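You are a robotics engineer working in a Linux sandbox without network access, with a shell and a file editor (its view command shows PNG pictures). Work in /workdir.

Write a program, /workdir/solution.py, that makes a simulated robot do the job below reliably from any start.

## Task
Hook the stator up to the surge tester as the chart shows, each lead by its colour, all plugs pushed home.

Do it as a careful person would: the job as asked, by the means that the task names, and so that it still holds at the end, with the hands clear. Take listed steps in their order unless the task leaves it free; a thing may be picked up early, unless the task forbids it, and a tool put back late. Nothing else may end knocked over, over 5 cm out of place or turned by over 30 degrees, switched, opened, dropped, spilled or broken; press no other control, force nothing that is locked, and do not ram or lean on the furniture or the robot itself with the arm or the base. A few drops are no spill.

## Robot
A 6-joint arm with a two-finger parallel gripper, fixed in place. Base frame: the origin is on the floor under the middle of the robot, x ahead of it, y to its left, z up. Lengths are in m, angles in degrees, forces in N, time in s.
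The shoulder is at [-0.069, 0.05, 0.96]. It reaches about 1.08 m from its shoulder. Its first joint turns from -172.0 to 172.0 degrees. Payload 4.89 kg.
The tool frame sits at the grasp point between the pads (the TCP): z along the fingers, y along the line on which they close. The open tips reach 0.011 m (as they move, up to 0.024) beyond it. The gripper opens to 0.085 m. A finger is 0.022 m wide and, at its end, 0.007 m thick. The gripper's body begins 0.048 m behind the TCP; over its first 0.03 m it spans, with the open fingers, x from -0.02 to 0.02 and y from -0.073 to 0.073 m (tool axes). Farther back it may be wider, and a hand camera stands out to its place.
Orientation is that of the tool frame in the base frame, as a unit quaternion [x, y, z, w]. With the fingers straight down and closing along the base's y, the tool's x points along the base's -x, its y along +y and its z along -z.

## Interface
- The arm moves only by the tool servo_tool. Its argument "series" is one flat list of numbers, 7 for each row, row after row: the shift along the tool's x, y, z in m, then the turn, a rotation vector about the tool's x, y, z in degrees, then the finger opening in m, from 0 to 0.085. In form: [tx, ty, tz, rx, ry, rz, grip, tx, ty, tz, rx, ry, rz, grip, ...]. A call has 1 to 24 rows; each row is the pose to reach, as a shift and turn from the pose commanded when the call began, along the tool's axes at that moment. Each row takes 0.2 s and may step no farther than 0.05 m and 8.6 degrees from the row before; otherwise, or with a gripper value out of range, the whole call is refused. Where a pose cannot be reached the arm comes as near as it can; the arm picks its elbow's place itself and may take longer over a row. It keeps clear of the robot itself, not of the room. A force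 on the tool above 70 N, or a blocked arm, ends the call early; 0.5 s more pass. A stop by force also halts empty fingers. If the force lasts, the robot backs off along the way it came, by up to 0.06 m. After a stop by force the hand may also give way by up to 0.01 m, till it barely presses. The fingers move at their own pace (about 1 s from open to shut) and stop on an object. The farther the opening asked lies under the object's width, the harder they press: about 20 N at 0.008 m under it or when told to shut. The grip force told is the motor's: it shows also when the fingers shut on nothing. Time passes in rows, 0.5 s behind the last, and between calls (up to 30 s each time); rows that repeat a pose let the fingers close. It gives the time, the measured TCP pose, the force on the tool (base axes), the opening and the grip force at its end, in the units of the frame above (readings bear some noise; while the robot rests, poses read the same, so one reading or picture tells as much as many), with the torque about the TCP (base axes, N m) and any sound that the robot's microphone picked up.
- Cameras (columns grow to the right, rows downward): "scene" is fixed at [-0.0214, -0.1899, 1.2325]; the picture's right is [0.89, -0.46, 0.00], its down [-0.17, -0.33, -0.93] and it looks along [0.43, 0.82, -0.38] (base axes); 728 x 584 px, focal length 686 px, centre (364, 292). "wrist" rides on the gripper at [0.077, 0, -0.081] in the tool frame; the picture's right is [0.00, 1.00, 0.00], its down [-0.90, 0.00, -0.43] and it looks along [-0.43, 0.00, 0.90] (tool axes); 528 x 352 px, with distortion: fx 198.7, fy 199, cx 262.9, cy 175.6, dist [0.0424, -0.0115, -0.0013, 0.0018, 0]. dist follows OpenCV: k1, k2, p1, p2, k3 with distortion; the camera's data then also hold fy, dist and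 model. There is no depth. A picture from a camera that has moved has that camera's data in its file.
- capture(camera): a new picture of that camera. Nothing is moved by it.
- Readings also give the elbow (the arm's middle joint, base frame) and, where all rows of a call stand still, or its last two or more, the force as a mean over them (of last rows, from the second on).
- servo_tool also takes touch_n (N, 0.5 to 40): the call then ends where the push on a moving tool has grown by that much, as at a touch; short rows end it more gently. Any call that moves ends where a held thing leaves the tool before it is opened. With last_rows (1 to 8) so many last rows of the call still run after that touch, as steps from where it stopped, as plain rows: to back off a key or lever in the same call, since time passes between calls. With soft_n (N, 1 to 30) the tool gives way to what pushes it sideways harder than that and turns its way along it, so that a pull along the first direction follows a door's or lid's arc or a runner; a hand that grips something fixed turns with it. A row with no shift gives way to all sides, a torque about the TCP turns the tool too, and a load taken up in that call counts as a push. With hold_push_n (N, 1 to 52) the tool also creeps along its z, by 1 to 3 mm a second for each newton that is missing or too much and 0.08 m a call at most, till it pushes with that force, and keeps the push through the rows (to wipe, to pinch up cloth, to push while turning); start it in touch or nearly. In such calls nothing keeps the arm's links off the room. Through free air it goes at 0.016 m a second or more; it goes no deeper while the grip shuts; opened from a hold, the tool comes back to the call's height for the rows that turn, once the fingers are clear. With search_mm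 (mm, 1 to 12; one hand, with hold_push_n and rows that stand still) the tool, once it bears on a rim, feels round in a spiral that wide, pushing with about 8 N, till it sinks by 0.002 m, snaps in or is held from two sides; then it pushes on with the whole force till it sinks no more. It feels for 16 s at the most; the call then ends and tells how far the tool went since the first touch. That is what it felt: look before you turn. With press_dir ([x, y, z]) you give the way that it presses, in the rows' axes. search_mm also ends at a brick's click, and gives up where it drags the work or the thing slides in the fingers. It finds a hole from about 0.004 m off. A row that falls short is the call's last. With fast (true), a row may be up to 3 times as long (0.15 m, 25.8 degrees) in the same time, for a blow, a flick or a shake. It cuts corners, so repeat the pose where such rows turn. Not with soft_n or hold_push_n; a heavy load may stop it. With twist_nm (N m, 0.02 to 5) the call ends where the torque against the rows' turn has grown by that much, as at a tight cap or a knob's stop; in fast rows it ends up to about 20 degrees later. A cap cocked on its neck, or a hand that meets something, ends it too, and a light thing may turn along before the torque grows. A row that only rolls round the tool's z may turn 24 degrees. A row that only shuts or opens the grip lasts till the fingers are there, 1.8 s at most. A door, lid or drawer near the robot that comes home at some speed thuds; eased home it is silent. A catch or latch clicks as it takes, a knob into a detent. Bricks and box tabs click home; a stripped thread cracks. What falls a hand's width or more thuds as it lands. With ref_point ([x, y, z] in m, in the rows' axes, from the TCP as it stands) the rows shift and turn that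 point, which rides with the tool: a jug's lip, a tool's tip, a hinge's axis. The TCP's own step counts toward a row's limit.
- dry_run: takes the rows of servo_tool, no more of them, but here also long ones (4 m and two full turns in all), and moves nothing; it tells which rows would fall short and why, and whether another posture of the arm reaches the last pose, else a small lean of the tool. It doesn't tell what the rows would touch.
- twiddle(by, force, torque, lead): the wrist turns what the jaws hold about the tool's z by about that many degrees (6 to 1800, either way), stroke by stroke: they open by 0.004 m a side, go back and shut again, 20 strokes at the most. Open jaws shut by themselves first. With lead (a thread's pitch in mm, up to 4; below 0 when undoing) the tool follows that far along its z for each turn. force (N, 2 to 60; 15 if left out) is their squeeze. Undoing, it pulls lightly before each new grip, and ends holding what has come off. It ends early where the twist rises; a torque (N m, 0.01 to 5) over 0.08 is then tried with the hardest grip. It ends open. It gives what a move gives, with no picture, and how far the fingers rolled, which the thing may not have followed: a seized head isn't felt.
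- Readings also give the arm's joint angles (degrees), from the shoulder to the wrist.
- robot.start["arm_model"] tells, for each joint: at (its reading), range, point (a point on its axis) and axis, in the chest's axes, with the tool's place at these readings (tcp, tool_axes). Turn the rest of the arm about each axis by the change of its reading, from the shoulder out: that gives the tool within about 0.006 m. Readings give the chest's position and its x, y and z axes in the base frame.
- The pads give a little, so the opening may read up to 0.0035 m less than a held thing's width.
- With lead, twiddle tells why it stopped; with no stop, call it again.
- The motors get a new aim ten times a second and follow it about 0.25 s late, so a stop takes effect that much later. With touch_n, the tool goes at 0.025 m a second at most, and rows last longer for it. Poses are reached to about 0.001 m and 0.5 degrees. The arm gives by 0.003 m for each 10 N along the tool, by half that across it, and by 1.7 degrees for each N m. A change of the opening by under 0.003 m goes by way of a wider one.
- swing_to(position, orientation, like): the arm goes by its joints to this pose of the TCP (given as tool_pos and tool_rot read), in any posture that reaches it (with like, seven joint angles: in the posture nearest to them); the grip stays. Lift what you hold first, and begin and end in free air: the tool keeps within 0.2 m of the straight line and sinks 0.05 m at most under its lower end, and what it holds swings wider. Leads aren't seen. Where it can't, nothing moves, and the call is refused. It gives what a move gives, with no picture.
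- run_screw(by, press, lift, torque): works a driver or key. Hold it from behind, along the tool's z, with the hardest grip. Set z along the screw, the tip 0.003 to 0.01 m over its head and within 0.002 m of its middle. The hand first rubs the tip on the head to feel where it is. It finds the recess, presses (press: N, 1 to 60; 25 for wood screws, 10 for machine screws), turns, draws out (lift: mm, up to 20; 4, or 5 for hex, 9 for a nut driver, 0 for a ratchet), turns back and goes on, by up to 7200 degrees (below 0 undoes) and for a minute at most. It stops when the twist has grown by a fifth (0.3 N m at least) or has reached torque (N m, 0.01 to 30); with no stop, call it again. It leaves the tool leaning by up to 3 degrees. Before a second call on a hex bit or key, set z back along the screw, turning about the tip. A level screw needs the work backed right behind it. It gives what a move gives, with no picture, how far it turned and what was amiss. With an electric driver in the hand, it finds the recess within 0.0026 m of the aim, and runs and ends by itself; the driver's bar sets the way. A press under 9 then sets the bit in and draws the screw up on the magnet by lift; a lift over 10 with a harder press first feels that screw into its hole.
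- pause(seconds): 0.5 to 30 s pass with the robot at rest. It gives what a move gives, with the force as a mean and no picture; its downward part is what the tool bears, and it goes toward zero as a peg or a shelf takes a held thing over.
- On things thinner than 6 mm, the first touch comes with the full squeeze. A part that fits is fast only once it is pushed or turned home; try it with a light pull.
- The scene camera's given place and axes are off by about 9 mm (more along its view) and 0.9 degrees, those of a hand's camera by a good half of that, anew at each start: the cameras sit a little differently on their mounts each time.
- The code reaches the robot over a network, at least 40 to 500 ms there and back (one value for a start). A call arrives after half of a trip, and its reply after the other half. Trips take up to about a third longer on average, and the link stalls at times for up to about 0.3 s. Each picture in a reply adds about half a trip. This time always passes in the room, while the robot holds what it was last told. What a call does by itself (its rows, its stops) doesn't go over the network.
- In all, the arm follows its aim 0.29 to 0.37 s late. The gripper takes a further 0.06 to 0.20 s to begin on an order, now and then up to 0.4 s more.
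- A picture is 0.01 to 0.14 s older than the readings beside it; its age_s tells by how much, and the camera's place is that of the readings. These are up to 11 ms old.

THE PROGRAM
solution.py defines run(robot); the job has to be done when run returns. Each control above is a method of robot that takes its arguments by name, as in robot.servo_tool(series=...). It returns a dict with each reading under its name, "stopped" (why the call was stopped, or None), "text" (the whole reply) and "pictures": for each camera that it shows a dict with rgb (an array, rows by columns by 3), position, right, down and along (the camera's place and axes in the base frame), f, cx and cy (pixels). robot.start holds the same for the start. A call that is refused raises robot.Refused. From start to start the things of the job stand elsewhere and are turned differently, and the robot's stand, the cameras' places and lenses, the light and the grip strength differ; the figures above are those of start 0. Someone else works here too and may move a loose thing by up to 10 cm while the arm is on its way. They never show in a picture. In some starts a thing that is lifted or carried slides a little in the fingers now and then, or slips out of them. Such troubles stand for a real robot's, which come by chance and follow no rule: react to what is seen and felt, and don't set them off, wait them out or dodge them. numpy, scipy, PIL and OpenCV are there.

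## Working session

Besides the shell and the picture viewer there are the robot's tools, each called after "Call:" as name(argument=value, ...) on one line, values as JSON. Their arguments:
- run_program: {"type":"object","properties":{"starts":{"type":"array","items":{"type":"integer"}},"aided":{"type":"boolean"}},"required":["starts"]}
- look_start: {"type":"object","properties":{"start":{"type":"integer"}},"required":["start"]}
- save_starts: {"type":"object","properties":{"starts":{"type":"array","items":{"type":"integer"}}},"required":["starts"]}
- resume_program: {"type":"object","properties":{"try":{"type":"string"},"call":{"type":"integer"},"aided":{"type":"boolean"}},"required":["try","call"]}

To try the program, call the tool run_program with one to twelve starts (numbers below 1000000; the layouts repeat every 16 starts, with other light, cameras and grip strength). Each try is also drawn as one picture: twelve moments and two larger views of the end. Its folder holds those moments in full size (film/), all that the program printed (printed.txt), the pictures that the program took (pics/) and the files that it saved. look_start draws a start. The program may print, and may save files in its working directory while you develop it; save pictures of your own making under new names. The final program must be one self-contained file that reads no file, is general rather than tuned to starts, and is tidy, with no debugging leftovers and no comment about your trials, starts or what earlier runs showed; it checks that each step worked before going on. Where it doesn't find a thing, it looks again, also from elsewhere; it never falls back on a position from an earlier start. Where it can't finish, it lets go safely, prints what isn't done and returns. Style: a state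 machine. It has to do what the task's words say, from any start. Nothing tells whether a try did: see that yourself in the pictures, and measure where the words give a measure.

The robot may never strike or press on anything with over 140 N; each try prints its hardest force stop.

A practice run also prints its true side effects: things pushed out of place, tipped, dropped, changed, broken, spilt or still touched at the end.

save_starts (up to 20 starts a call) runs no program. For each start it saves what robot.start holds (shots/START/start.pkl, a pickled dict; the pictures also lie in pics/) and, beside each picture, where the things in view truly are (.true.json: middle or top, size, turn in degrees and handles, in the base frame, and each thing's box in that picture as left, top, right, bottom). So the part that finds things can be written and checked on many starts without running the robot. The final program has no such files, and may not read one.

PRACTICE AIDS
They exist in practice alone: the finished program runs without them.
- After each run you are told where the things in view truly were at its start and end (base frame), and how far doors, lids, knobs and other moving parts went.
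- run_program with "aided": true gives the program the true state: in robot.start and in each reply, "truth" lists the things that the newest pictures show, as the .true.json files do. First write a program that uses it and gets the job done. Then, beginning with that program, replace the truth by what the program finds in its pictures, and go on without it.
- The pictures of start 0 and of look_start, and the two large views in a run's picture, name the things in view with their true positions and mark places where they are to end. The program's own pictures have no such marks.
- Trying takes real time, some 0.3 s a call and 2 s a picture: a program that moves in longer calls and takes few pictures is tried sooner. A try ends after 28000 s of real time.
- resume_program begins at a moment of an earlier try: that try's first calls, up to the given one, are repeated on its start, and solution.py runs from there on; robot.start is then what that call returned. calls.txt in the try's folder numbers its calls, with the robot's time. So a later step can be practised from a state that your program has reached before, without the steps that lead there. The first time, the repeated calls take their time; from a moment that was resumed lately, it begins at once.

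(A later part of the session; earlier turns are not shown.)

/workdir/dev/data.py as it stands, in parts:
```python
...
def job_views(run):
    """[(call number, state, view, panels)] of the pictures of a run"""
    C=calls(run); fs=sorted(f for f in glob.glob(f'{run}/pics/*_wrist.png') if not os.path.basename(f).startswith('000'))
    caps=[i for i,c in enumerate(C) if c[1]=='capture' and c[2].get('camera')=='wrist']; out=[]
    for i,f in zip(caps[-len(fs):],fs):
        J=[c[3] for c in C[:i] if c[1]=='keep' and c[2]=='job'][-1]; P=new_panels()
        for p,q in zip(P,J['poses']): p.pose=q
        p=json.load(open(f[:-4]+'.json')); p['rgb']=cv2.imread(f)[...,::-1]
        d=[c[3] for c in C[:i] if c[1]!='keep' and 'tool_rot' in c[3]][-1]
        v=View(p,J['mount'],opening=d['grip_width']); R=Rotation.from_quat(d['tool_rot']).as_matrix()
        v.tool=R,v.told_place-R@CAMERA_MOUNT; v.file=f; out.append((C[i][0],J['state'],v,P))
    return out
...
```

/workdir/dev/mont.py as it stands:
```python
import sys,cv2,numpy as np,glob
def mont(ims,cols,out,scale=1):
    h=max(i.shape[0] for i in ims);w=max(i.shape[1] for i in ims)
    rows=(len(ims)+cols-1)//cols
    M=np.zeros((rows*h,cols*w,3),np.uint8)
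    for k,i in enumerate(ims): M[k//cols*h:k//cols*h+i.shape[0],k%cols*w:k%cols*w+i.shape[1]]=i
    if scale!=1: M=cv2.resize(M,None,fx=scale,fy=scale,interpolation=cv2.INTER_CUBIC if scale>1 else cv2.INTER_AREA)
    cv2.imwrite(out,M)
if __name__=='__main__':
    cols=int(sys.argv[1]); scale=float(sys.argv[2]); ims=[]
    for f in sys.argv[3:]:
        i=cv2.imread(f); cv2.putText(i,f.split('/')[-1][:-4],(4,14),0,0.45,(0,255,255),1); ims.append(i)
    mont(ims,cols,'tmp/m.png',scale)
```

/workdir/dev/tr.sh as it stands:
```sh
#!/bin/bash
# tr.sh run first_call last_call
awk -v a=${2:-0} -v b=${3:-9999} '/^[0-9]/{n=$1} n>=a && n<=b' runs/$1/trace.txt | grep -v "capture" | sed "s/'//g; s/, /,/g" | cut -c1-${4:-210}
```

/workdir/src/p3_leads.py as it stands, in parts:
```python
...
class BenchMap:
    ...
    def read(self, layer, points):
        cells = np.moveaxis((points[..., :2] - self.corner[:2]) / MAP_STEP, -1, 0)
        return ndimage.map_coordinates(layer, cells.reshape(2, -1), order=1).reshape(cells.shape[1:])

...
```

```bash
cd /workdir && dev/tr.sh 024_start81 60 185 170
```

```text
60 t140.5 r1  p[0.4412,-0.5609,0.7698] F[-0.4,0.3,0.9] w0.0 g27.5 
61 t142.4 r4  p[0.4417,-0.5613,0.8401] F[0.2,0.0,0.1] w0.0 g27.1 
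# ===== scan   cpu11
62 t143.9 r2  p[0.4412,-0.5599,0.8997] F[-0.2,0.6,0.0] w0.0 g28.0 
63 t146.3 r7  p[0.5339,-0.4611,0.959] F[0.0,-0.6,0.9] w0.0849 g0.1 
65 t149.4 r6  p[0.3406,-0.6019,0.9582] F[-0.5,0.0,0.3] w0.0849 g0.0 
67 t153.4 r7  p[0.1472,-0.7416,0.9595] F[-0.5,0.7,-0.1] w0.0849 g0.0 
# loose_plugs -> [red@[0.492,-0.3541,0.7465] y44.4 p-0.0 c90,red@[0.1296,-0.7162,0.7465] y224.4 p0.0 c90]
# loose_plugs -> [yellow@[0.4734,-0.47,0.7465] y44.1 p-0.0 c90,yellow@[0.1106,-0.825,0.7465] y238.1 p0.0 c90]
# loose_plugs -> [green@[0.5386,-0.3499,0.7465] y45.3 p-0.0 c90,green@[0.1807,-0.7159,0.7465] y224.2 p0.0 c90]
# loose_plugs -> [blue@[0.4374,-0.3385,0.7465] y46.5 p-0.0 c90,blue@[0.0875,-0.7119,0.7465] y226.4 p-0.0 c90]
# loose_plugs -> [black@[0.5087,-0.4741,0.7465] y37.1 p0.0 c40,black@[0.2532,-0.9131,0.7465] y241.3 p0.0 c17]
# clutter -> 1083
# ===== free_lead   cpu13
# peel -> pinch P[0.2774,-0.8711,0.7645] y66 t0 w15 cr0.00
# ===== peel   cpu13
69 t161.8 r17  p[0.2771,-0.8716,0.9] F[-0.7,0.1,0.4] w0.0153 g0.0 
70 t166.3 r3 {touch_n: 8} p[0.2788,-0.87,0.8157] F[-0.2,-0.8,0.4] w0.0153 g0.1 
71 t168.6 r2 {touch_n: 4} p[0.2784,-0.8727,0.7862] F[0.9,-0.2,0.3] w0.0153 g0.1 
72 t169.8 r1 {touch_n: 4} p[0.2783,-0.8716,0.7863] F[0.5,-0.7,0.0] w0.0153 g0.0 
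73 t171.7 r4 {touch_n: 3} p[0.2788,-0.8725,0.7691] F[-0.2,-0.6,-1.7] w0.0153 g0.0 
74 t174.1 r8 {touch_n: 2} p[0.2785,-0.8724,0.7643] F[-0.6,-0.1,-0.3] w0.0153 g0.1 {stopped: stopped in row 7: the force on the tool changed by as much a}
75 t175.3 r1  p[0.2785,-0.8724,0.7643] F[0.8,-0.8,0.4] w0.0153 g0.0 
# touch_down -> -0.0003
76 t177.4 r3  p[0.2786,-0.8725,0.7649] F[-0.0,-0.2,0.0] w0.0034 g33.7 
77 t179.2 r4 {touch_n: 8} p[0.2795,-0.87,0.7801] F[1.5,4.3,-1.8] w0.0034 g33.2 
78 t182.1 r17 {touch_n: 8} p[0.2545,-0.8429,0.7799] F[1.0,-0.1,-0.5] w0.0034 g34.3 {stopped: stopped in row 5: the force on the tool changed by as much a}
79 t183.8 r3  p[0.2514,-0.8364,0.7782] F[7.2,1.0,-2.2] w0.0034 g33.7 
80 t185.5 r3  p[0.2486,-0.8312,0.7774] F[13.7,1.3,-4.5] w0.0034 g33.6 
81 t187.2 r3  p[0.2444,-0.8252,0.7761] F[19.5,1.7,-5.9] w0.0034 g34.1 
82 t188.9 r3  p[0.2403,-0.82,0.7755] F[24.2,1.8,-6.6] w0.0034 g33.5 
83 t190.5 r3  p[0.236,-0.8142,0.7753] F[29.2,3.2,-7.9] w0.0034 g33.7 
84 t192.0 r2  p[0.2317,-0.8089,0.775] F[31.9,2.2,-8.9] w0.0034 g33.8 
85 t193.4 r2  p[0.2276,-0.8044,0.7754] F[32.7,2.9,-9.0] w0.0034 g34.1 
86 t194.9 r2  p[0.2227,-0.7989,0.7753] F[33.6,4.5,-9.4] w0.0034 g33.8 
87 t196.4 r2  p[0.2177,-0.7944,0.7753] F[33.1,2.6,-9.0] w0.0034 g33.6 
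88 t197.8 r2  p[0.2133,-0.7896,0.7762] F[32.6,2.8,-8.6] w0.0034 g33.8 
89 t199.3 r2  p[0.2094,-0.7854,0.7762] F[32.3,1.7,-9.5] w0.0034 g34.3 
90 t200.8 r2  p[0.2043,-0.7813,0.7766] F[32.1,2.9,-7.4] w0.0034 g33.6 
91 t202.3 r2  p[0.1998,-0.7767,0.7774] F[32.1,2.6,-7.6] w0.0034 g34.2 
92 t203.7 r2  p[0.1944,-0.7725,0.7775] F[29.8,3.8,-4.9] w0.0034 g34.0 
93 t205.2 r2  p[0.1889,-0.769,0.778] F[31.5,4.6,-5.9] w0.0034 g34.2 
94 t206.6 r2  p[0.1839,-0.7645,0.7782] F[29.8,4.3,-4.8] w0.0034 g33.8 
95 t208.1 r2  p[0.178,-0.7609,0.7786] F[28.7,3.2,-3.4] w0.0034 g33.7 
96 t209.6 r2  p[0.1721,-0.7587,0.7784] F[29.0,4.7,-4.1] w0.0034 g33.4 
97 t211.1 r2  p[0.1661,-0.7555,0.7788] F[28.8,5.6,-3.3] w0.0034 g34.0 
# haul -> True
98 t219.4 r19 {touch_n: 8} p[0.222,-0.5912,0.7787] F[4.6,-4.1,-0.6] w0.0034 g33.2 
99 t220.9 r2 {touch_n: 8} p[0.2331,-0.587,0.7788] F[-0.1,0.4,-0.9] w0.0034 g34.0 
# haul -> True
100 t229.0 r10 {touch_n: 6} p[0.1675,-0.7404,0.7816] F[3.0,-0.2,0.3] w0.0034 g33.5 {stopped: stopped in row 10: the force on the tool changed by as much }
101 t231.0 r6 {touch_n: 2.5} p[0.1674,-0.7396,0.7751] F[0.8,-0.2,-0.4] w0.0034 g34.1 {stopped: stopped in row 5: the force on the tool changed by as much a}
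102 t233.1 r3  p[0.1666,-0.7398,0.7754] F[0.4,-0.2,-0.0] w0.0153 g0.1 
103 t234.9 r4  p[0.1663,-0.739,0.8389] F[0.6,0.5,1.0] w0.0153 g0.1 
# ===== find_panels   cpu14
104 t236.5 r2  p[0.1662,-0.7389,0.9001] F[0.2,-0.1,0.0] w0.0153 g0.1 
105 t240.9 r17  p[0.32,-0.5317,0.9948] F[-0.1,0.3,-0.2] w0.0853 g0.0 
# fit -> [tester,10,True,[0.5289,-0.5575,0.7802,-0.7779,0.0001]]
# fit -> [stator,10,True,[0.3277,-0.6989,0.7834,-0.7592,0.0016]]
# ===== scan   cpu16
107 t246.5 r6  p[0.1148,-0.6479,0.9586] F[0.3,0.5,-0.2] w0.0853 g0.0 
109 t249.4 r6  p[0.3083,-0.5084,0.9623] F[-0.3,-0.5,-0.4] w0.0853 g0.1 
111 t252.5 r7  p[0.507,-0.3735,0.9588] F[0.2,0.0,-0.1] w0.0853 g0.0 
# loose_plugs -> [red@[0.4919,-0.3539,0.7465] y45.2 p-0.0 c90,red@[0.1297,-0.7162,0.7465] y225.2 p-0.0 c90]
# loose_plugs -> [yellow@[0.4728,-0.4704,0.7465] y43.6 p-0.0 c90,yellow@[0.1104,-0.8254,0.7465] y238.5 p0.0 c90]
# loose_plugs -> [green@[0.5388,-0.3501,0.7465] y45.0 p0.0 c28]
# loose_plugs -> [blue@[0.4371,-0.3384,0.7465] y46.4 p0.0 c90,blue@[0.0872,-0.7121,0.7465] y226.8 p-0.0 c90]
# loose_plugs -> [black@[0.1489,-0.7825,0.7465] y246.0 p0.0 c36,black@[0.4969,-0.4815,0.7465] y57.2 p-0.0 c29]
# clutter -> 448
# ===== free_lead   cpu18
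# peel -> pinch P[0.4723,-0.5177,0.7662] y256 t12 w21 cr0.00
# ===== peel   cpu19
113 t258.2 r9  p[0.473,-0.5185,0.899] F[-0.4,-0.1,-0.5] w0.0207 g0.0 
114 t262.6 r3 {touch_n: 8} p[0.474,-0.5177,0.8158] F[0.2,0.5,-0.9] w0.0207 g0.1 
115 t264.8 r2 {touch_n: 4} p[0.4731,-0.5176,0.788] F[0.5,0.5,0.6] w0.0207 g0.2 
116 t266.0 r1 {touch_n: 4} p[0.473,-0.5176,0.788] F[0.7,-0.9,-0.2] w0.0207 g0.1 
117 t267.3 r1 {touch_n: 4} p[0.474,-0.5179,0.789] F[0.8,0.6,0.8] w0.0207 g0.0 
118 t269.2 r4 {touch_n: 3} p[0.4729,-0.5186,0.7713] F[-0.8,0.0,0.6] w0.0207 g0.0 
119 t271.5 r8 {touch_n: 2} p[0.4734,-0.5182,0.7657] F[0.6,0.2,-0.1] w0.0207 g0.1 {stopped: stopped in row 7: the force on the tool changed by as much a}
120 t272.8 r1  p[0.4736,-0.5191,0.7659] F[-0.5,-0.2,-0.6] w0.0207 g0.1 
# touch_down -> -0.0006
121 t274.9 r3  p[0.4736,-0.5192,0.766] F[-0.2,-0.2,0.1] w0.0028 g33.4 
122 t276.8 r4 {touch_n: 8} p[0.4725,-0.5196,0.7847] F[-1.2,-2.8,-1.5] w0.0028 g33.2 
123 t278.4 r7 {touch_n: 8} p[0.466,-0.5159,0.785] F[-3.0,-5.5,-0.8] w0.0028 g33.4 {stopped: stopped in row 2: the force on the tool changed by as much a}
124 t280.1 r3  p[0.4597,-0.5121,0.785] F[-6.9,-15.5,-2.5] w0.0028 g34.1 
125 t281.8 r3  p[0.4535,-0.5088,0.7858] F[-8.0,-23.1,-5.4] w0.0028 g34.0 
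126 t283.4 r3  p[0.4484,-0.5054,0.7861] F[-10.2,-32.3,-6.5] w0.0028 g34.1 
127 t284.9 r2  p[0.4438,-0.5005,0.7855] F[-9.3,-32.6,-5.5] w0.0028 g33.9 
128 t286.3 r2  p[0.4397,-0.495,0.7859] F[-9.0,-32.7,-4.8] w0.0028 g34.1 
129 t287.8 r2  p[0.4349,-0.4898,0.7861] F[-7.1,-31.3,-5.8] w0.0028 g34.1 
130 t289.3 r2  p[0.4313,-0.4842,0.7864] F[-6.7,-31.9,-5.9] w0.0028 g33.9 
131 t290.8 r2  p[0.4285,-0.4803,0.7871] F[-7.2,-30.9,-4.4] w0.0028 g33.9 
# haul -> True
132 t299.1 r19 {touch_n: 8} p[0.265,-0.5419,0.783] F[1.5,-0.3,-0.6] w0.0028 g33.7 
# haul -> True
133 t306.9 r9 {touch_n: 6} p[0.4132,-0.4796,0.784] F[-1.6,-3.3,-0.9] w0.0028 g33.5 {stopped: stopped in row 9: the force on the tool changed by as much a}
134 t309.2 r6 {touch_n: 2.5} p[0.4132,-0.4785,0.7696] F[-0.9,-2.5,0.3] w0.0028 g34.0 
135 t311.3 r3  p[0.4128,-0.4776,0.7691] F[-1.0,-0.3,1.3] w0.0207 g0.0 
136 t313.2 r4  p[0.4127,-0.4774,0.8388] F[-0.3,-0.6,-0.9] w0.0207 g0.1 
# ===== find_panels   cpu19
137 t314.7 r2  p[0.4118,-0.4788,0.9015] F[0.3,-1.0,0.3] w0.0207 g0.1 
138 t317.5 r9  p[0.32,-0.5282,0.993] F[0.8,0.5,-0.5] w0.0851 g0.0 
# fit -> [tester,10,True,[0.5289,-0.5574,0.7802,-0.7789,0.0003]]
# fit -> [stator,10,True,[0.3316,-0.6945,0.7832,-0.7825,0.0018]]
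# ===== scan   cpu22
140 t323.6 r6  p[0.2559,-0.6408,0.9581] F[-0.3,-0.4,-1.1] w0.0851 g0.1 
142 t326.8 r7  p[0.4557,-0.5026,0.9617] F[0.3,-0.2,-0.5] w0.0851 g0.1 
144 t329.7 r6  p[0.6534,-0.3673,0.9566] F[0.3,-0.3,-0.1] w0.0851 g0.0 
# loose_plugs -> [red@[0.4918,-0.3543,0.7465] y44.6 p-0.0 c90,red@[0.13,-0.7157,0.7465] y224.5 p-0.0 c90]
# loose_plugs -> [yellow@[0.1104,-0.825,0.7465] y237.6 p0.0 c90,yellow@[0.4718,-0.4677,0.7465] y47.6 p-0.0 c90]
# loose_plugs -> [green@[0.5414,-0.3474,0.7465] y47.1 p0.0 c90,green@[0.1818,-0.7115,0.7465] y226.2 p-0.0 c90]
# loose_plugs -> [blue@[0.4373,-0.3386,0.7465] y46.8 p-0.0 c90,blue@[0.0876,-0.7118,0.7465] y226.2 p-0.0 c90]
# loose_plugs -> [black@[0.1574,-0.7784,0.7465] y243.5 p0.0 c34,black@[0.4304,-0.4417,0.7465] y61.4 p-0.0 c36,black@[0.1804,-0.735,0.7465] y63.8 p0.0 c10]
# clutter -> 896
# ===== free_lead   cpu25
# peel -> pinch P[0.229,-0.7225,0.7645] y3 t0 w15 cr0.00
# ===== peel   cpu26
146 t338.5 r14  p[0.2345,-0.7225,0.8995] F[-0.8,0.1,0.0] w0.0151 g0.2 
147 t343.1 r3 {touch_n: 8} p[0.2297,-0.7236,0.8122] F[0.6,-0.8,-0.5] w0.0151 g0.0 
148 t345.1 r2 {touch_n: 4} p[0.2295,-0.7231,0.7878] F[0.2,0.2,0.2] w0.0151 g0.1 
149 t346.4 r1 {touch_n: 4} p[0.2303,-0.723,0.7869] F[-0.4,0.4,0.0] w0.0151 g0.1 
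150 t348.3 r4 {touch_n: 3} p[0.2292,-0.7226,0.7707] F[-1.0,0.1,-0.7] w0.0151 g0.0 
151 t350.7 r8 {touch_n: 2} p[0.2295,-0.7224,0.7643] F[-0.4,0.1,0.8] w0.0151 g0.1 {stopped: stopped in row 8: the force on the tool changed by as much a}
152 t352.1 r1  p[0.2294,-0.7225,0.7652] F[0.1,-0.9,0.4] w0.0151 g0.0 
# touch_down -> -0.0003
153 t353.9 r3  p[0.2294,-0.7225,0.7651] F[0.1,0.2,0.1] w0.0034 g33.7 
154 t355.8 r4 {touch_n: 8} p[0.231,-0.7227,0.7819] F[4.5,0.9,-0.6] w0.0034 g33.5 
155 t357.4 r4 {touch_n: 8} p[0.2302,-0.718,0.7815] F[2.0,0.8,-0.6] w0.0034 g33.7 {stopped: stopped in row 2: the force on the tool changed by as much a}
156 t359.1 r3  p[0.2286,-0.7123,0.7802] F[14.9,0.7,-3.7] w0.0034 g33.9 
157 t360.7 r3  p[0.2258,-0.707,0.7793] F[24.4,-0.5,-4.5] w0.0034 g33.7 
158 t362.2 r2  p[0.2195,-0.7046,0.7792] F[27.8,0.8,-5.0] w0.0034 g33.4 
159 t363.6 r2  p[0.2141,-0.7016,0.7802] F[26.3,2.5,-4.4] w0.0034 g33.6 
# haul -> True
160 t369.3 r19 {touch_n: 8} p[0.2438,-0.6067,0.7814] F[1.8,-1.9,-0.2] w0.0034 g33.6 {stopped: stopped in row 13: the force on the tool changed by as much }
161 t370.9 r3  p[0.2478,-0.6005,0.7816] F[5.7,-6.1,-1.7] w0.0034 g33.8 
162 t372.6 r3  p[0.2526,-0.5934,0.7818] F[6.5,-7.6,-2.2] w0.0034 g33.3 
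163 t374.3 r3  p[0.2558,-0.5864,0.7806] F[6.8,-8.7,-0.8] w0.0034 g33.9 
164 t375.9 r3  p[0.2595,-0.58,0.7817] F[7.5,-8.9,-1.5] w0.0034 g33.8 
165 t377.6 r3  p[0.2628,-0.5729,0.7813] F[7.5,-10.3,-1.8] w0.0034 g33.7 
166 t379.3 r3  p[0.2656,-0.5659,0.782] F[7.0,-10.3,-1.2] w0.0034 g33.7 
167 t380.9 r3  p[0.2697,-0.5587,0.7825] F[7.5,-12.4,-2.7] w0.0034 g33.8 
168 t382.6 r3  p[0.2736,-0.5521,0.7827] F[7.9,-12.1,-2.3] w0.0034 g33.6 
169 t384.2 r3  p[0.276,-0.5451,0.7824] F[7.3,-12.1,-1.9] w0.0034 g33.7 
170 t385.9 r3  p[0.2788,-0.5367,0.7818] F[6.5,-12.2,-1.1] w0.0034 g33.1 
# haul -> True
171 t394.4 r9 {touch_n: 6} p[0.2107,-0.6946,0.7797] F[3.1,0.4,0.1] w0.0034 g33.9 {stopped: stopped in row 9: the force on the tool changed by as much a}
172 t396.4 r5 {touch_n: 2.5} p[0.2098,-0.6947,0.768] F[4.1,1.1,-0.2] w0.0034 g33.8 
173 t399.2 r3  p[0.2102,-0.6948,0.7682] F[0.2,0.3,0.2] w0.0152 g0.1 
174 t401.2 r4  p[0.2075,-0.6949,0.8393] F[0.6,0.4,0.3] w0.0152 g0.0 
# ===== find_panels   cpu26
175 t403.6 r2  p[0.2085,-0.6947,0.9003] F[0.6,0.0,-0.1] w0.0152 g0.1 
176 t406.5 r9  p[0.3179,-0.5303,0.9935] F[-0.6,0.2,-0.4] w0.0854 g0.1 
# fit -> [tester,10,True,[0.5288,-0.5574,0.7803,-0.7781,0.0001]]
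# fit -> [stator,10,True,[0.3284,-0.6962,0.7829,-0.7666,0.0016]]
# ===== scan   cpu29
178 t413.4 r6  p[0.1712,-0.677,0.9591] F[-0.6,0.0,0.0] w0.0854 g0.1 
180 t416.7 r7  p[0.3696,-0.5401,0.9589] F[0.3,-0.4,-0.4] w0.0854 g0.1 
182 t419.8 r6  p[0.5682,-0.404,0.9564] F[-0.3,0.1,-0.3] w0.0854 g0.0 
# loose_plugs -> [red@[0.4917,-0.3549,0.7465] y44.8 p0.0 c89,red@[0.1293,-0.7179,0.7465] y230.6 p-0.0 c90]
# loose_plugs -> [yellow@[0.4702,-0.4692,0.7465] y45.3 p-0.0 c90,yellow@[0.1084,-0.826,0.7465] y232.2 p0.0 c90]
# loose_plugs -> [green@[0.5462,-0.3418,0.7465] y48.3 p-0.0 c90,green@[0.1827,-0.6793,0.7465] y188.5 p0.0 c90]
# loose_plugs -> [blue@[0.4373,-0.3389,0.7465] y46.1 p0.0 c90,blue@[0.0875,-0.712,0.7465] y226.0 p-0.0 c90,blue@[0.1154,-1.0399,0.7465] y253.8 p-0.0 c77]
# loose_plugs -> [black@[0.1134,-0.7112,0.7465] y203.5 p-0.0 c90,black@[0.4301,-0.4447,0.7465] y58.1 p0.0 c90]
# clutter -> 676
# ===== choose   cpu32
# ===== inspect V yellow cpu32
184 t427.3 r17  p[0.0465,-0.8034,0.9054] F[-0.1,0.6,-0.4] w0.0307 g0.1 
185 t431.6 r3 {touch_n: 8} p[0.0501,-0.8067,0.8216] F[-1.2,0.0,0.0] w0.0307 g0.1 
```

```bash
cd /workdir && python3 - <<'E'
p='dev/data.py'; s=open(p).read()
s=s.replace("fs=sorted(f for f in glob.glob(f'{run}/pics/*_wrist.png') if not os.path.basename(f).startswith('000'))","fs=sorted((f for f in glob.glob(f'{run}/pics/*_wrist.png') if not os.path.basename(f).startswith('000')),key=lambda f:int(os.path.basename(f).split('_')[0]))")
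open(p,'w').write(s)
E
dev/py dev/top.py 024_start81:3 024_start81:4 024_start81:5 024_start81:6 024_start81:7 024_start81:8
```

```text
(no output)
```

View /workdir/tmp/m.png

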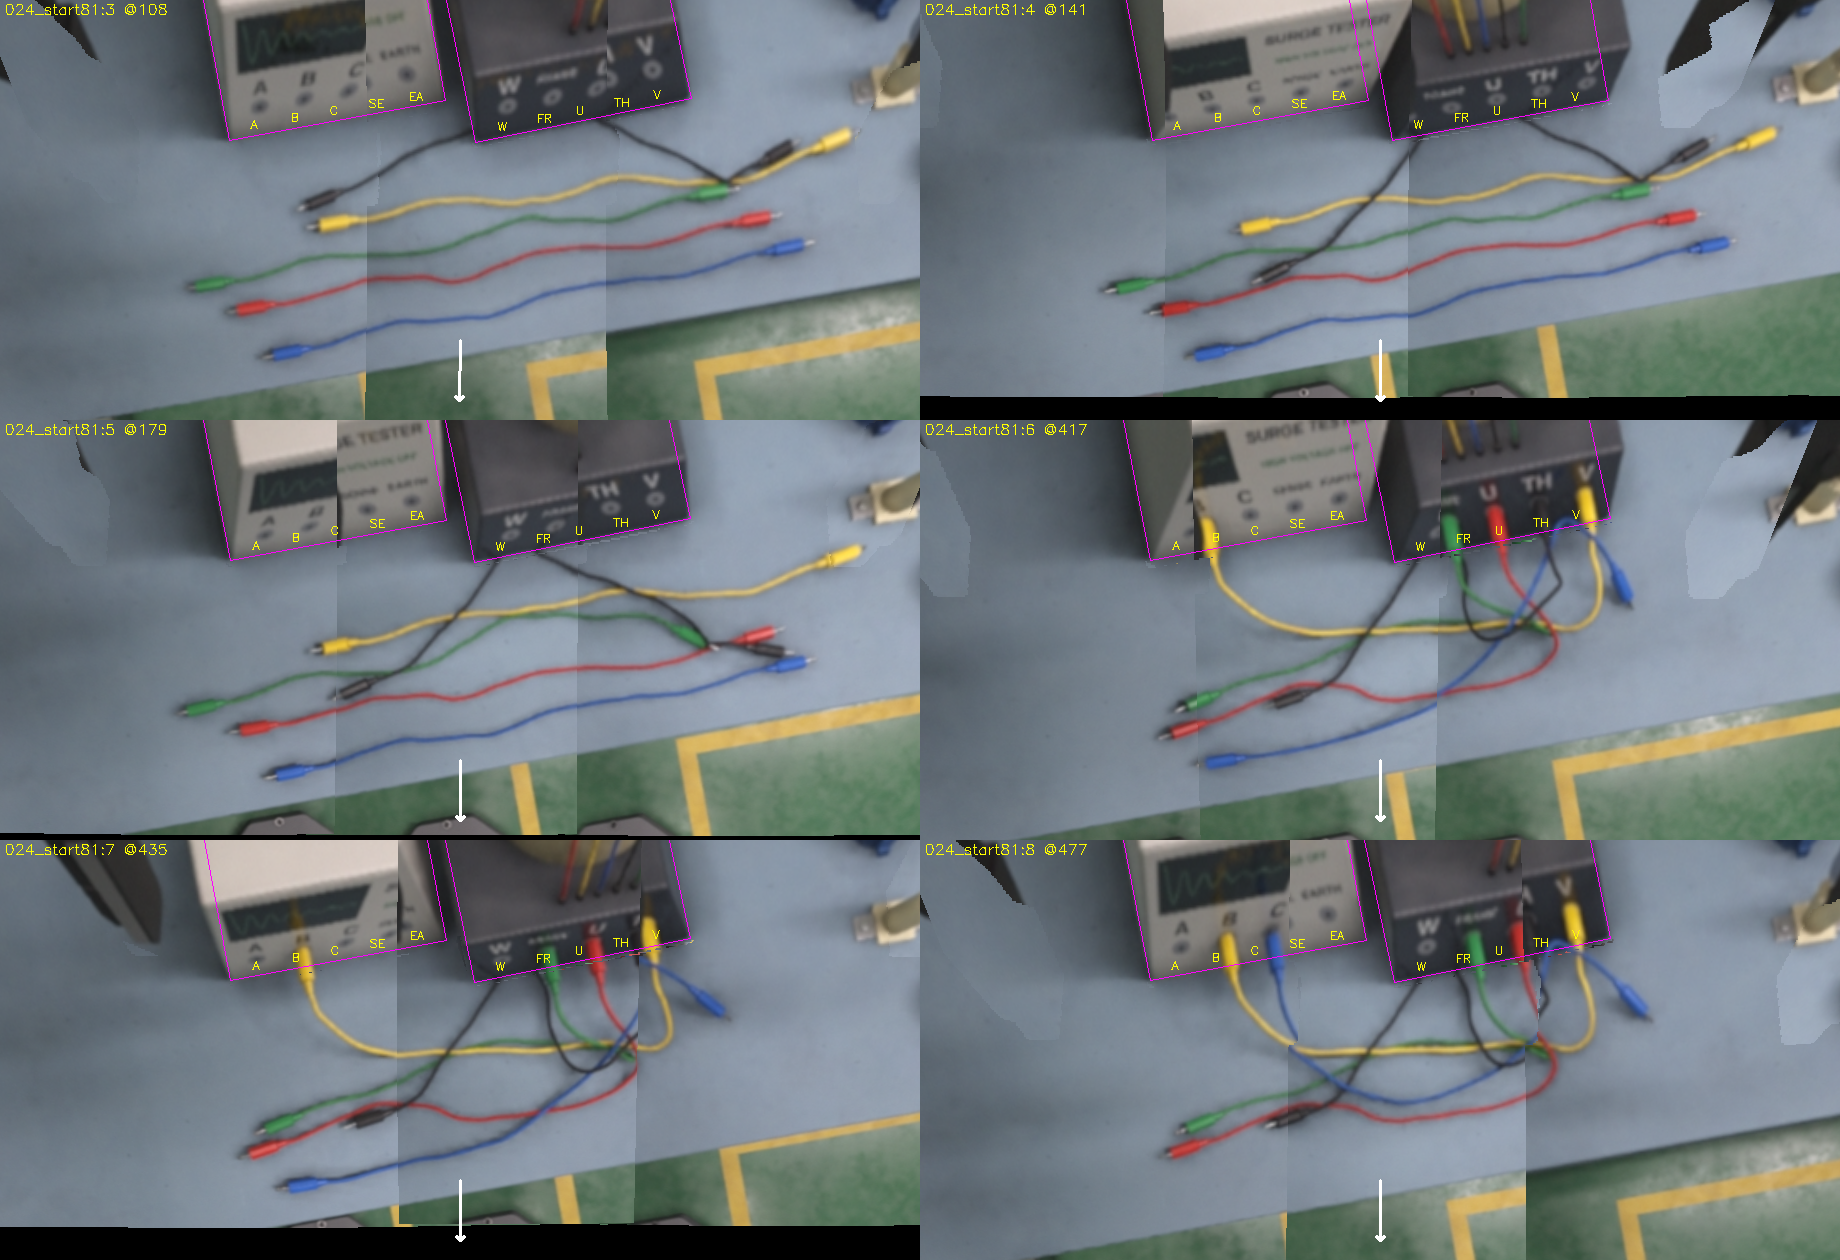

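```bash
cd /workdir && grep "=====" runs/024_start90/trace.txt | awk '{print $3":"$4}' | tr '\n' ' ' | fold -w 220; echo; grep -n "fit -> \[stator\|loose_plugs -> \[\(yellow\|black\)" runs/024_start90/trace.txt | cut -c1-200; grep -n "is_raised" -A6 src/p2_panel.py; dev/py dev/top.py 024_start90:0 024_start90:1 024_start90:2 024_start90:3 024_start90:4 024_start90:5 024_start90:6 024_start90:7
```

```text
find_bench:cpu0 find_panels:cpu1 measure_panels:cpu1 scan:cpu3 free_lead:cpu7 peel:cpu7 find_panels:cpu8 scan:cpu10 choose:cpu13 inspect:B draw_out:B inspect:B inspect:B grasp:B carry:B give_back:B put_down:B find_panels
:B scan:B choose:B inspect:B draw_out:B inspect:B grasp:B carry:B give_back:B put_down:B find_panels:B scan:B choose:B inspect:TH grasp:TH carry:TH sight_socket:TH aim:TH push_home:TH release:TH choose:TH inspect:B grasp
:B carry:B give_back:B put_down:B find_panels:B scan:B choose:B inspect:W grasp:W carry:W sight_socket:W aim:W push_home:W release:W choose:W inspect:C grasp:C carry:C sight_socket:C aim:C push_home:C release:C choose:C 
inspect:B grasp:B put_down:B inspect:B grasp:B carry:B give_back:B put_down:B find_panels:B scan:B choose:B inspect:SENSE grasp:SENSE carry:SENSE sight_socket:SENSE aim:SENSE push_home:SENSE release:SENSE choose:SENSE in
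spect:FRAME grasp:FRAME carry:FRAME sight_socket:FRAME aim:FRAME push_home:FRAME release:FRAME choose:FRAME inspect:EARTH grasp:EARTH carry:EARTH sight_socket:EARTH aim:EARTH push_home:EARTH release:EARTH choose:EARTH in
spect:B grasp:B carry:B give_back:B put_down:B find_panels:B scan:B choose:B inspect:B grasp:B postpone:B choose:B inspect:V grasp:V carry:V sight_socket:V aim:V push_home:V back_off:V carry:V give_back:V put_down:V find
_panels:V scan:V free_lead:V peel:V find_panels:V scan:V choose:V inspect:V grasp:V carry:V sight_socket:V aim:V push_home:V release:V choose:V inspect:U grasp:U carry:U sight_socket:U aim:U push_home:U release:U choose:
U inspect:A grasp:A carry:A sight_socket:A aim:A push_home:A release:A choose:A inspect:B grasp:B carry:B sight_socket:B aim:B push_home:B release:B choose:B check:B finish:B 
7:# fit -> [stator, 5, True, [0.5056, 0.3656, 0.7844, -0.1555, 0.0018]]
30:# loose_plugs -> [yellow@[0.4883, 0.6339, 0.7465] y67.7 p0.0 c52, yellow@[0.5636, 0.154, 0.7465] y286.2 p0.0 c17]
33:# loose_plugs -> [black@[0.417, 0.231, 0.7465] y268.5 p-0.0 c90, black@[0.4185, 0.7386, 0.7465] y88.9 p-0.0 c90]
78:# fit -> [stator, 10, True, [0.5102, 0.3715, 0.7815, -0.1589, 0.0016]]
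87:# loose_plugs -> [yellow@[0.4102, 0.2019, 0.7465] y298.3 p0.0 c90, yellow@[0.4877, 0.6349, 0.7465] y67.0 p0.0 c90]
90:# loose_plugs -> [black@[0.4183, 0.7397, 0.7465] y86.9 p-0.0 c90, black@[0.417, 0.23, 0.7465] y271.3 p0.0 c90]
97:# loose_plugs -> [yellow@[0.4882, 0.6346, 0.7465] y67.5 p0.0 c20]
104:# loose_plugs -> [yellow@[0.4878, 0.6353, 0.7465] y67.0 p0.0 c74]
123:# loose_plugs -> [yellow@[0.4513, 0.6392, 0.7465] y94.9 p-0.0 c21]
128:# loose_plugs -> [yellow@[0.4511, 0.6395, 0.7465] y94.9 p0.0 c17]
163:# fit -> [stator, 10, True, [0.5099, 0.3715, 0.7819, -0.1585, 0.0016]]
172:# loose_plugs -> [yellow@[0.4104, 0.2026, 0.7465] y298.3 p-0.0 c90, yellow@[0.4495, 0.6383, 0.7465] y109.2 p-0.0 c90]
175:# loose_plugs -> [black@[0.4185, 0.7407, 0.7465] y87.1 p-0.0 c90, black@[0.417, 0.2302, 0.7465] y271.1 p-0.0 c90, black@[0.5011, 0.0177, 0.7465] y124.7 p-0.0 c12]
182:# loose_plugs -> [yellow@[0.4499, 0.6406, 0.7465] y107.3 p0.0 c17]
190:# loose_plugs -> [yellow@[0.4489, 0.6399, 0.7465] y109.5 p-0.0 c70]
209:# loose_plugs -> [yellow@[0.4341, 0.6377, 0.7465] y107.1 p0.0 c17]
241:# fit -> [stator, 10, True, [0.5099, 0.3718, 0.7816, -0.1578, 0.0012]]
250:# loose_plugs -> [yellow@[0.4109, 0.2041, 0.7465] y295.8 p0.0 c90, yellow@[0.4231, 0.63, 0.7465] y111.7 p-0.0 c90]
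253:# loose_plugs -> [black@[0.4185, 0.7407, 0.7465] y86.7 p-0.0 c90, black@[0.4176, 0.2303, 0.7465] y272.7 p-0.0 c90, black@[0.4222, 0.6556, 0.7465] y287.0 p-0.0 c17]
260:# loose_plugs -> [black@[0.4183, 0.2314, 0.7465] y272.5 p0.0 c16]
308:# loose_plugs -> [yellow@[0.4214, 0.6324, 0.7465] y118.6 p0.0 c18]
343:# fit -> [stator, 9, True, [0.5097, 0.3717, 0.7819, -0.1581, 0.0013]]
352:# loose_plugs -> [yellow@[0.3508, 0.3225, 0.7465] y276.8 p-0.0 c90, yellow@[0.4072, 0.628, 0.7465] y116.1 p-0.0 c90]
355:# loose_plugs -> [black@[0.4124, 0.7364, 0.7465] y93.3 p-0.0 c90]
458:# loose_plugs -> [yellow@[0.4004, 0.6254, 0.7465] y118.4 p0.0 c17]
487:# loose_plugs -> [yellow@[0.3109, 0.5017, 0.7465] y169.0 p-0.0 c26]
521:# fit -> [stator, 8, True, [0.51, 0.3715, 0.7815, -0.1592, 0.0013]]
530:# loose_plugs -> [yellow@[0.3507, 0.5891, 0.7465] y101.3 p0.0 c90, yellow@[0.3512, 0.323, 0.7465] y276.2 p-0.0 c34]
533:# loose_plugs -> [black@[0.4111, 0.7407, 0.7465] y90.7 p-0.0 c90, black@[0.3812, 0.3888, 0.7465] y257.6 p0.0 c71]
540:# loose_plugs -> [black@[0.4115, 0.74, 0.7465] y90.8 p-0.0 c17]
687:# loose_plugs -> [yellow@[0.3536, 0.5909, 0.7465] y104.0 p0.0 c22]
721:# fit -> [stator, 7, True, [0.51, 0.3714, 0.7817, -0.1605, 0.0011]]
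730:# loose_plugs -> [yellow@[0.3508, 0.3426, 0.7465] y266.0 p0.0 c90, yellow@[0.3073, 0.5328, 0.7465] y139.3 p0.0 c90]
740:# loose_plugs -> [yellow@[0.3089, 0.5325, 0.7465] y139.2 p0.0 c19]
752:# loose_plugs -> [yellow@[0.3519, 0.3433, 0.7465] y264.4 p0.0 c36]
811:# fit -> [stator, 6, True, [0.51, 0.3715, 0.7817, -0.1589, 0.0012]]
820:# loose_plugs -> [yellow@[0.3058, 0.5358, 0.7465] y140.2 p0.0 c90, yellow@[0.4821, 0.3099, 0.7465] y346.7 p0.0 c35]
823:# loose_plugs -> [black@[0.5012, 0.0196, 0.7465] y125.6 p-0.0 c9]
866:# fit -> [stator, 7, True, [0.509, 0.3718, 0.7791, -0.1555, -0.0007]]
875:# loose_plugs -> [yellow@[0.3004, 0.563, 0.7465] y137.5 p-0.0 c90, yellow@[0.3982, 0.2794, 0.7465] y311.2 p-0.0 c90, yellow@[0.385, 0.3564, 0.7465] y81.6 p-0.0 c16]
885:# loose_plugs -> [yellow@[0.3992, 0.279, 0.7465] y311.7 p0.0 c90]
1031:# loose_plugs -> [yellow@[0.3017, 0.5635, 0.7465] y136.7 p0.0 c18]
54:    def is_raised(self):
55-        """Whether the box stands on something."""
56-        return self.pose[2] > BENCH_Z + SOCKET_HEIGHT + 0.001
57-
58-    def distance(self, points):
59-        """How far points are from the box and from what stands on it."""
60-        ahead, aside = self.local(points)
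```

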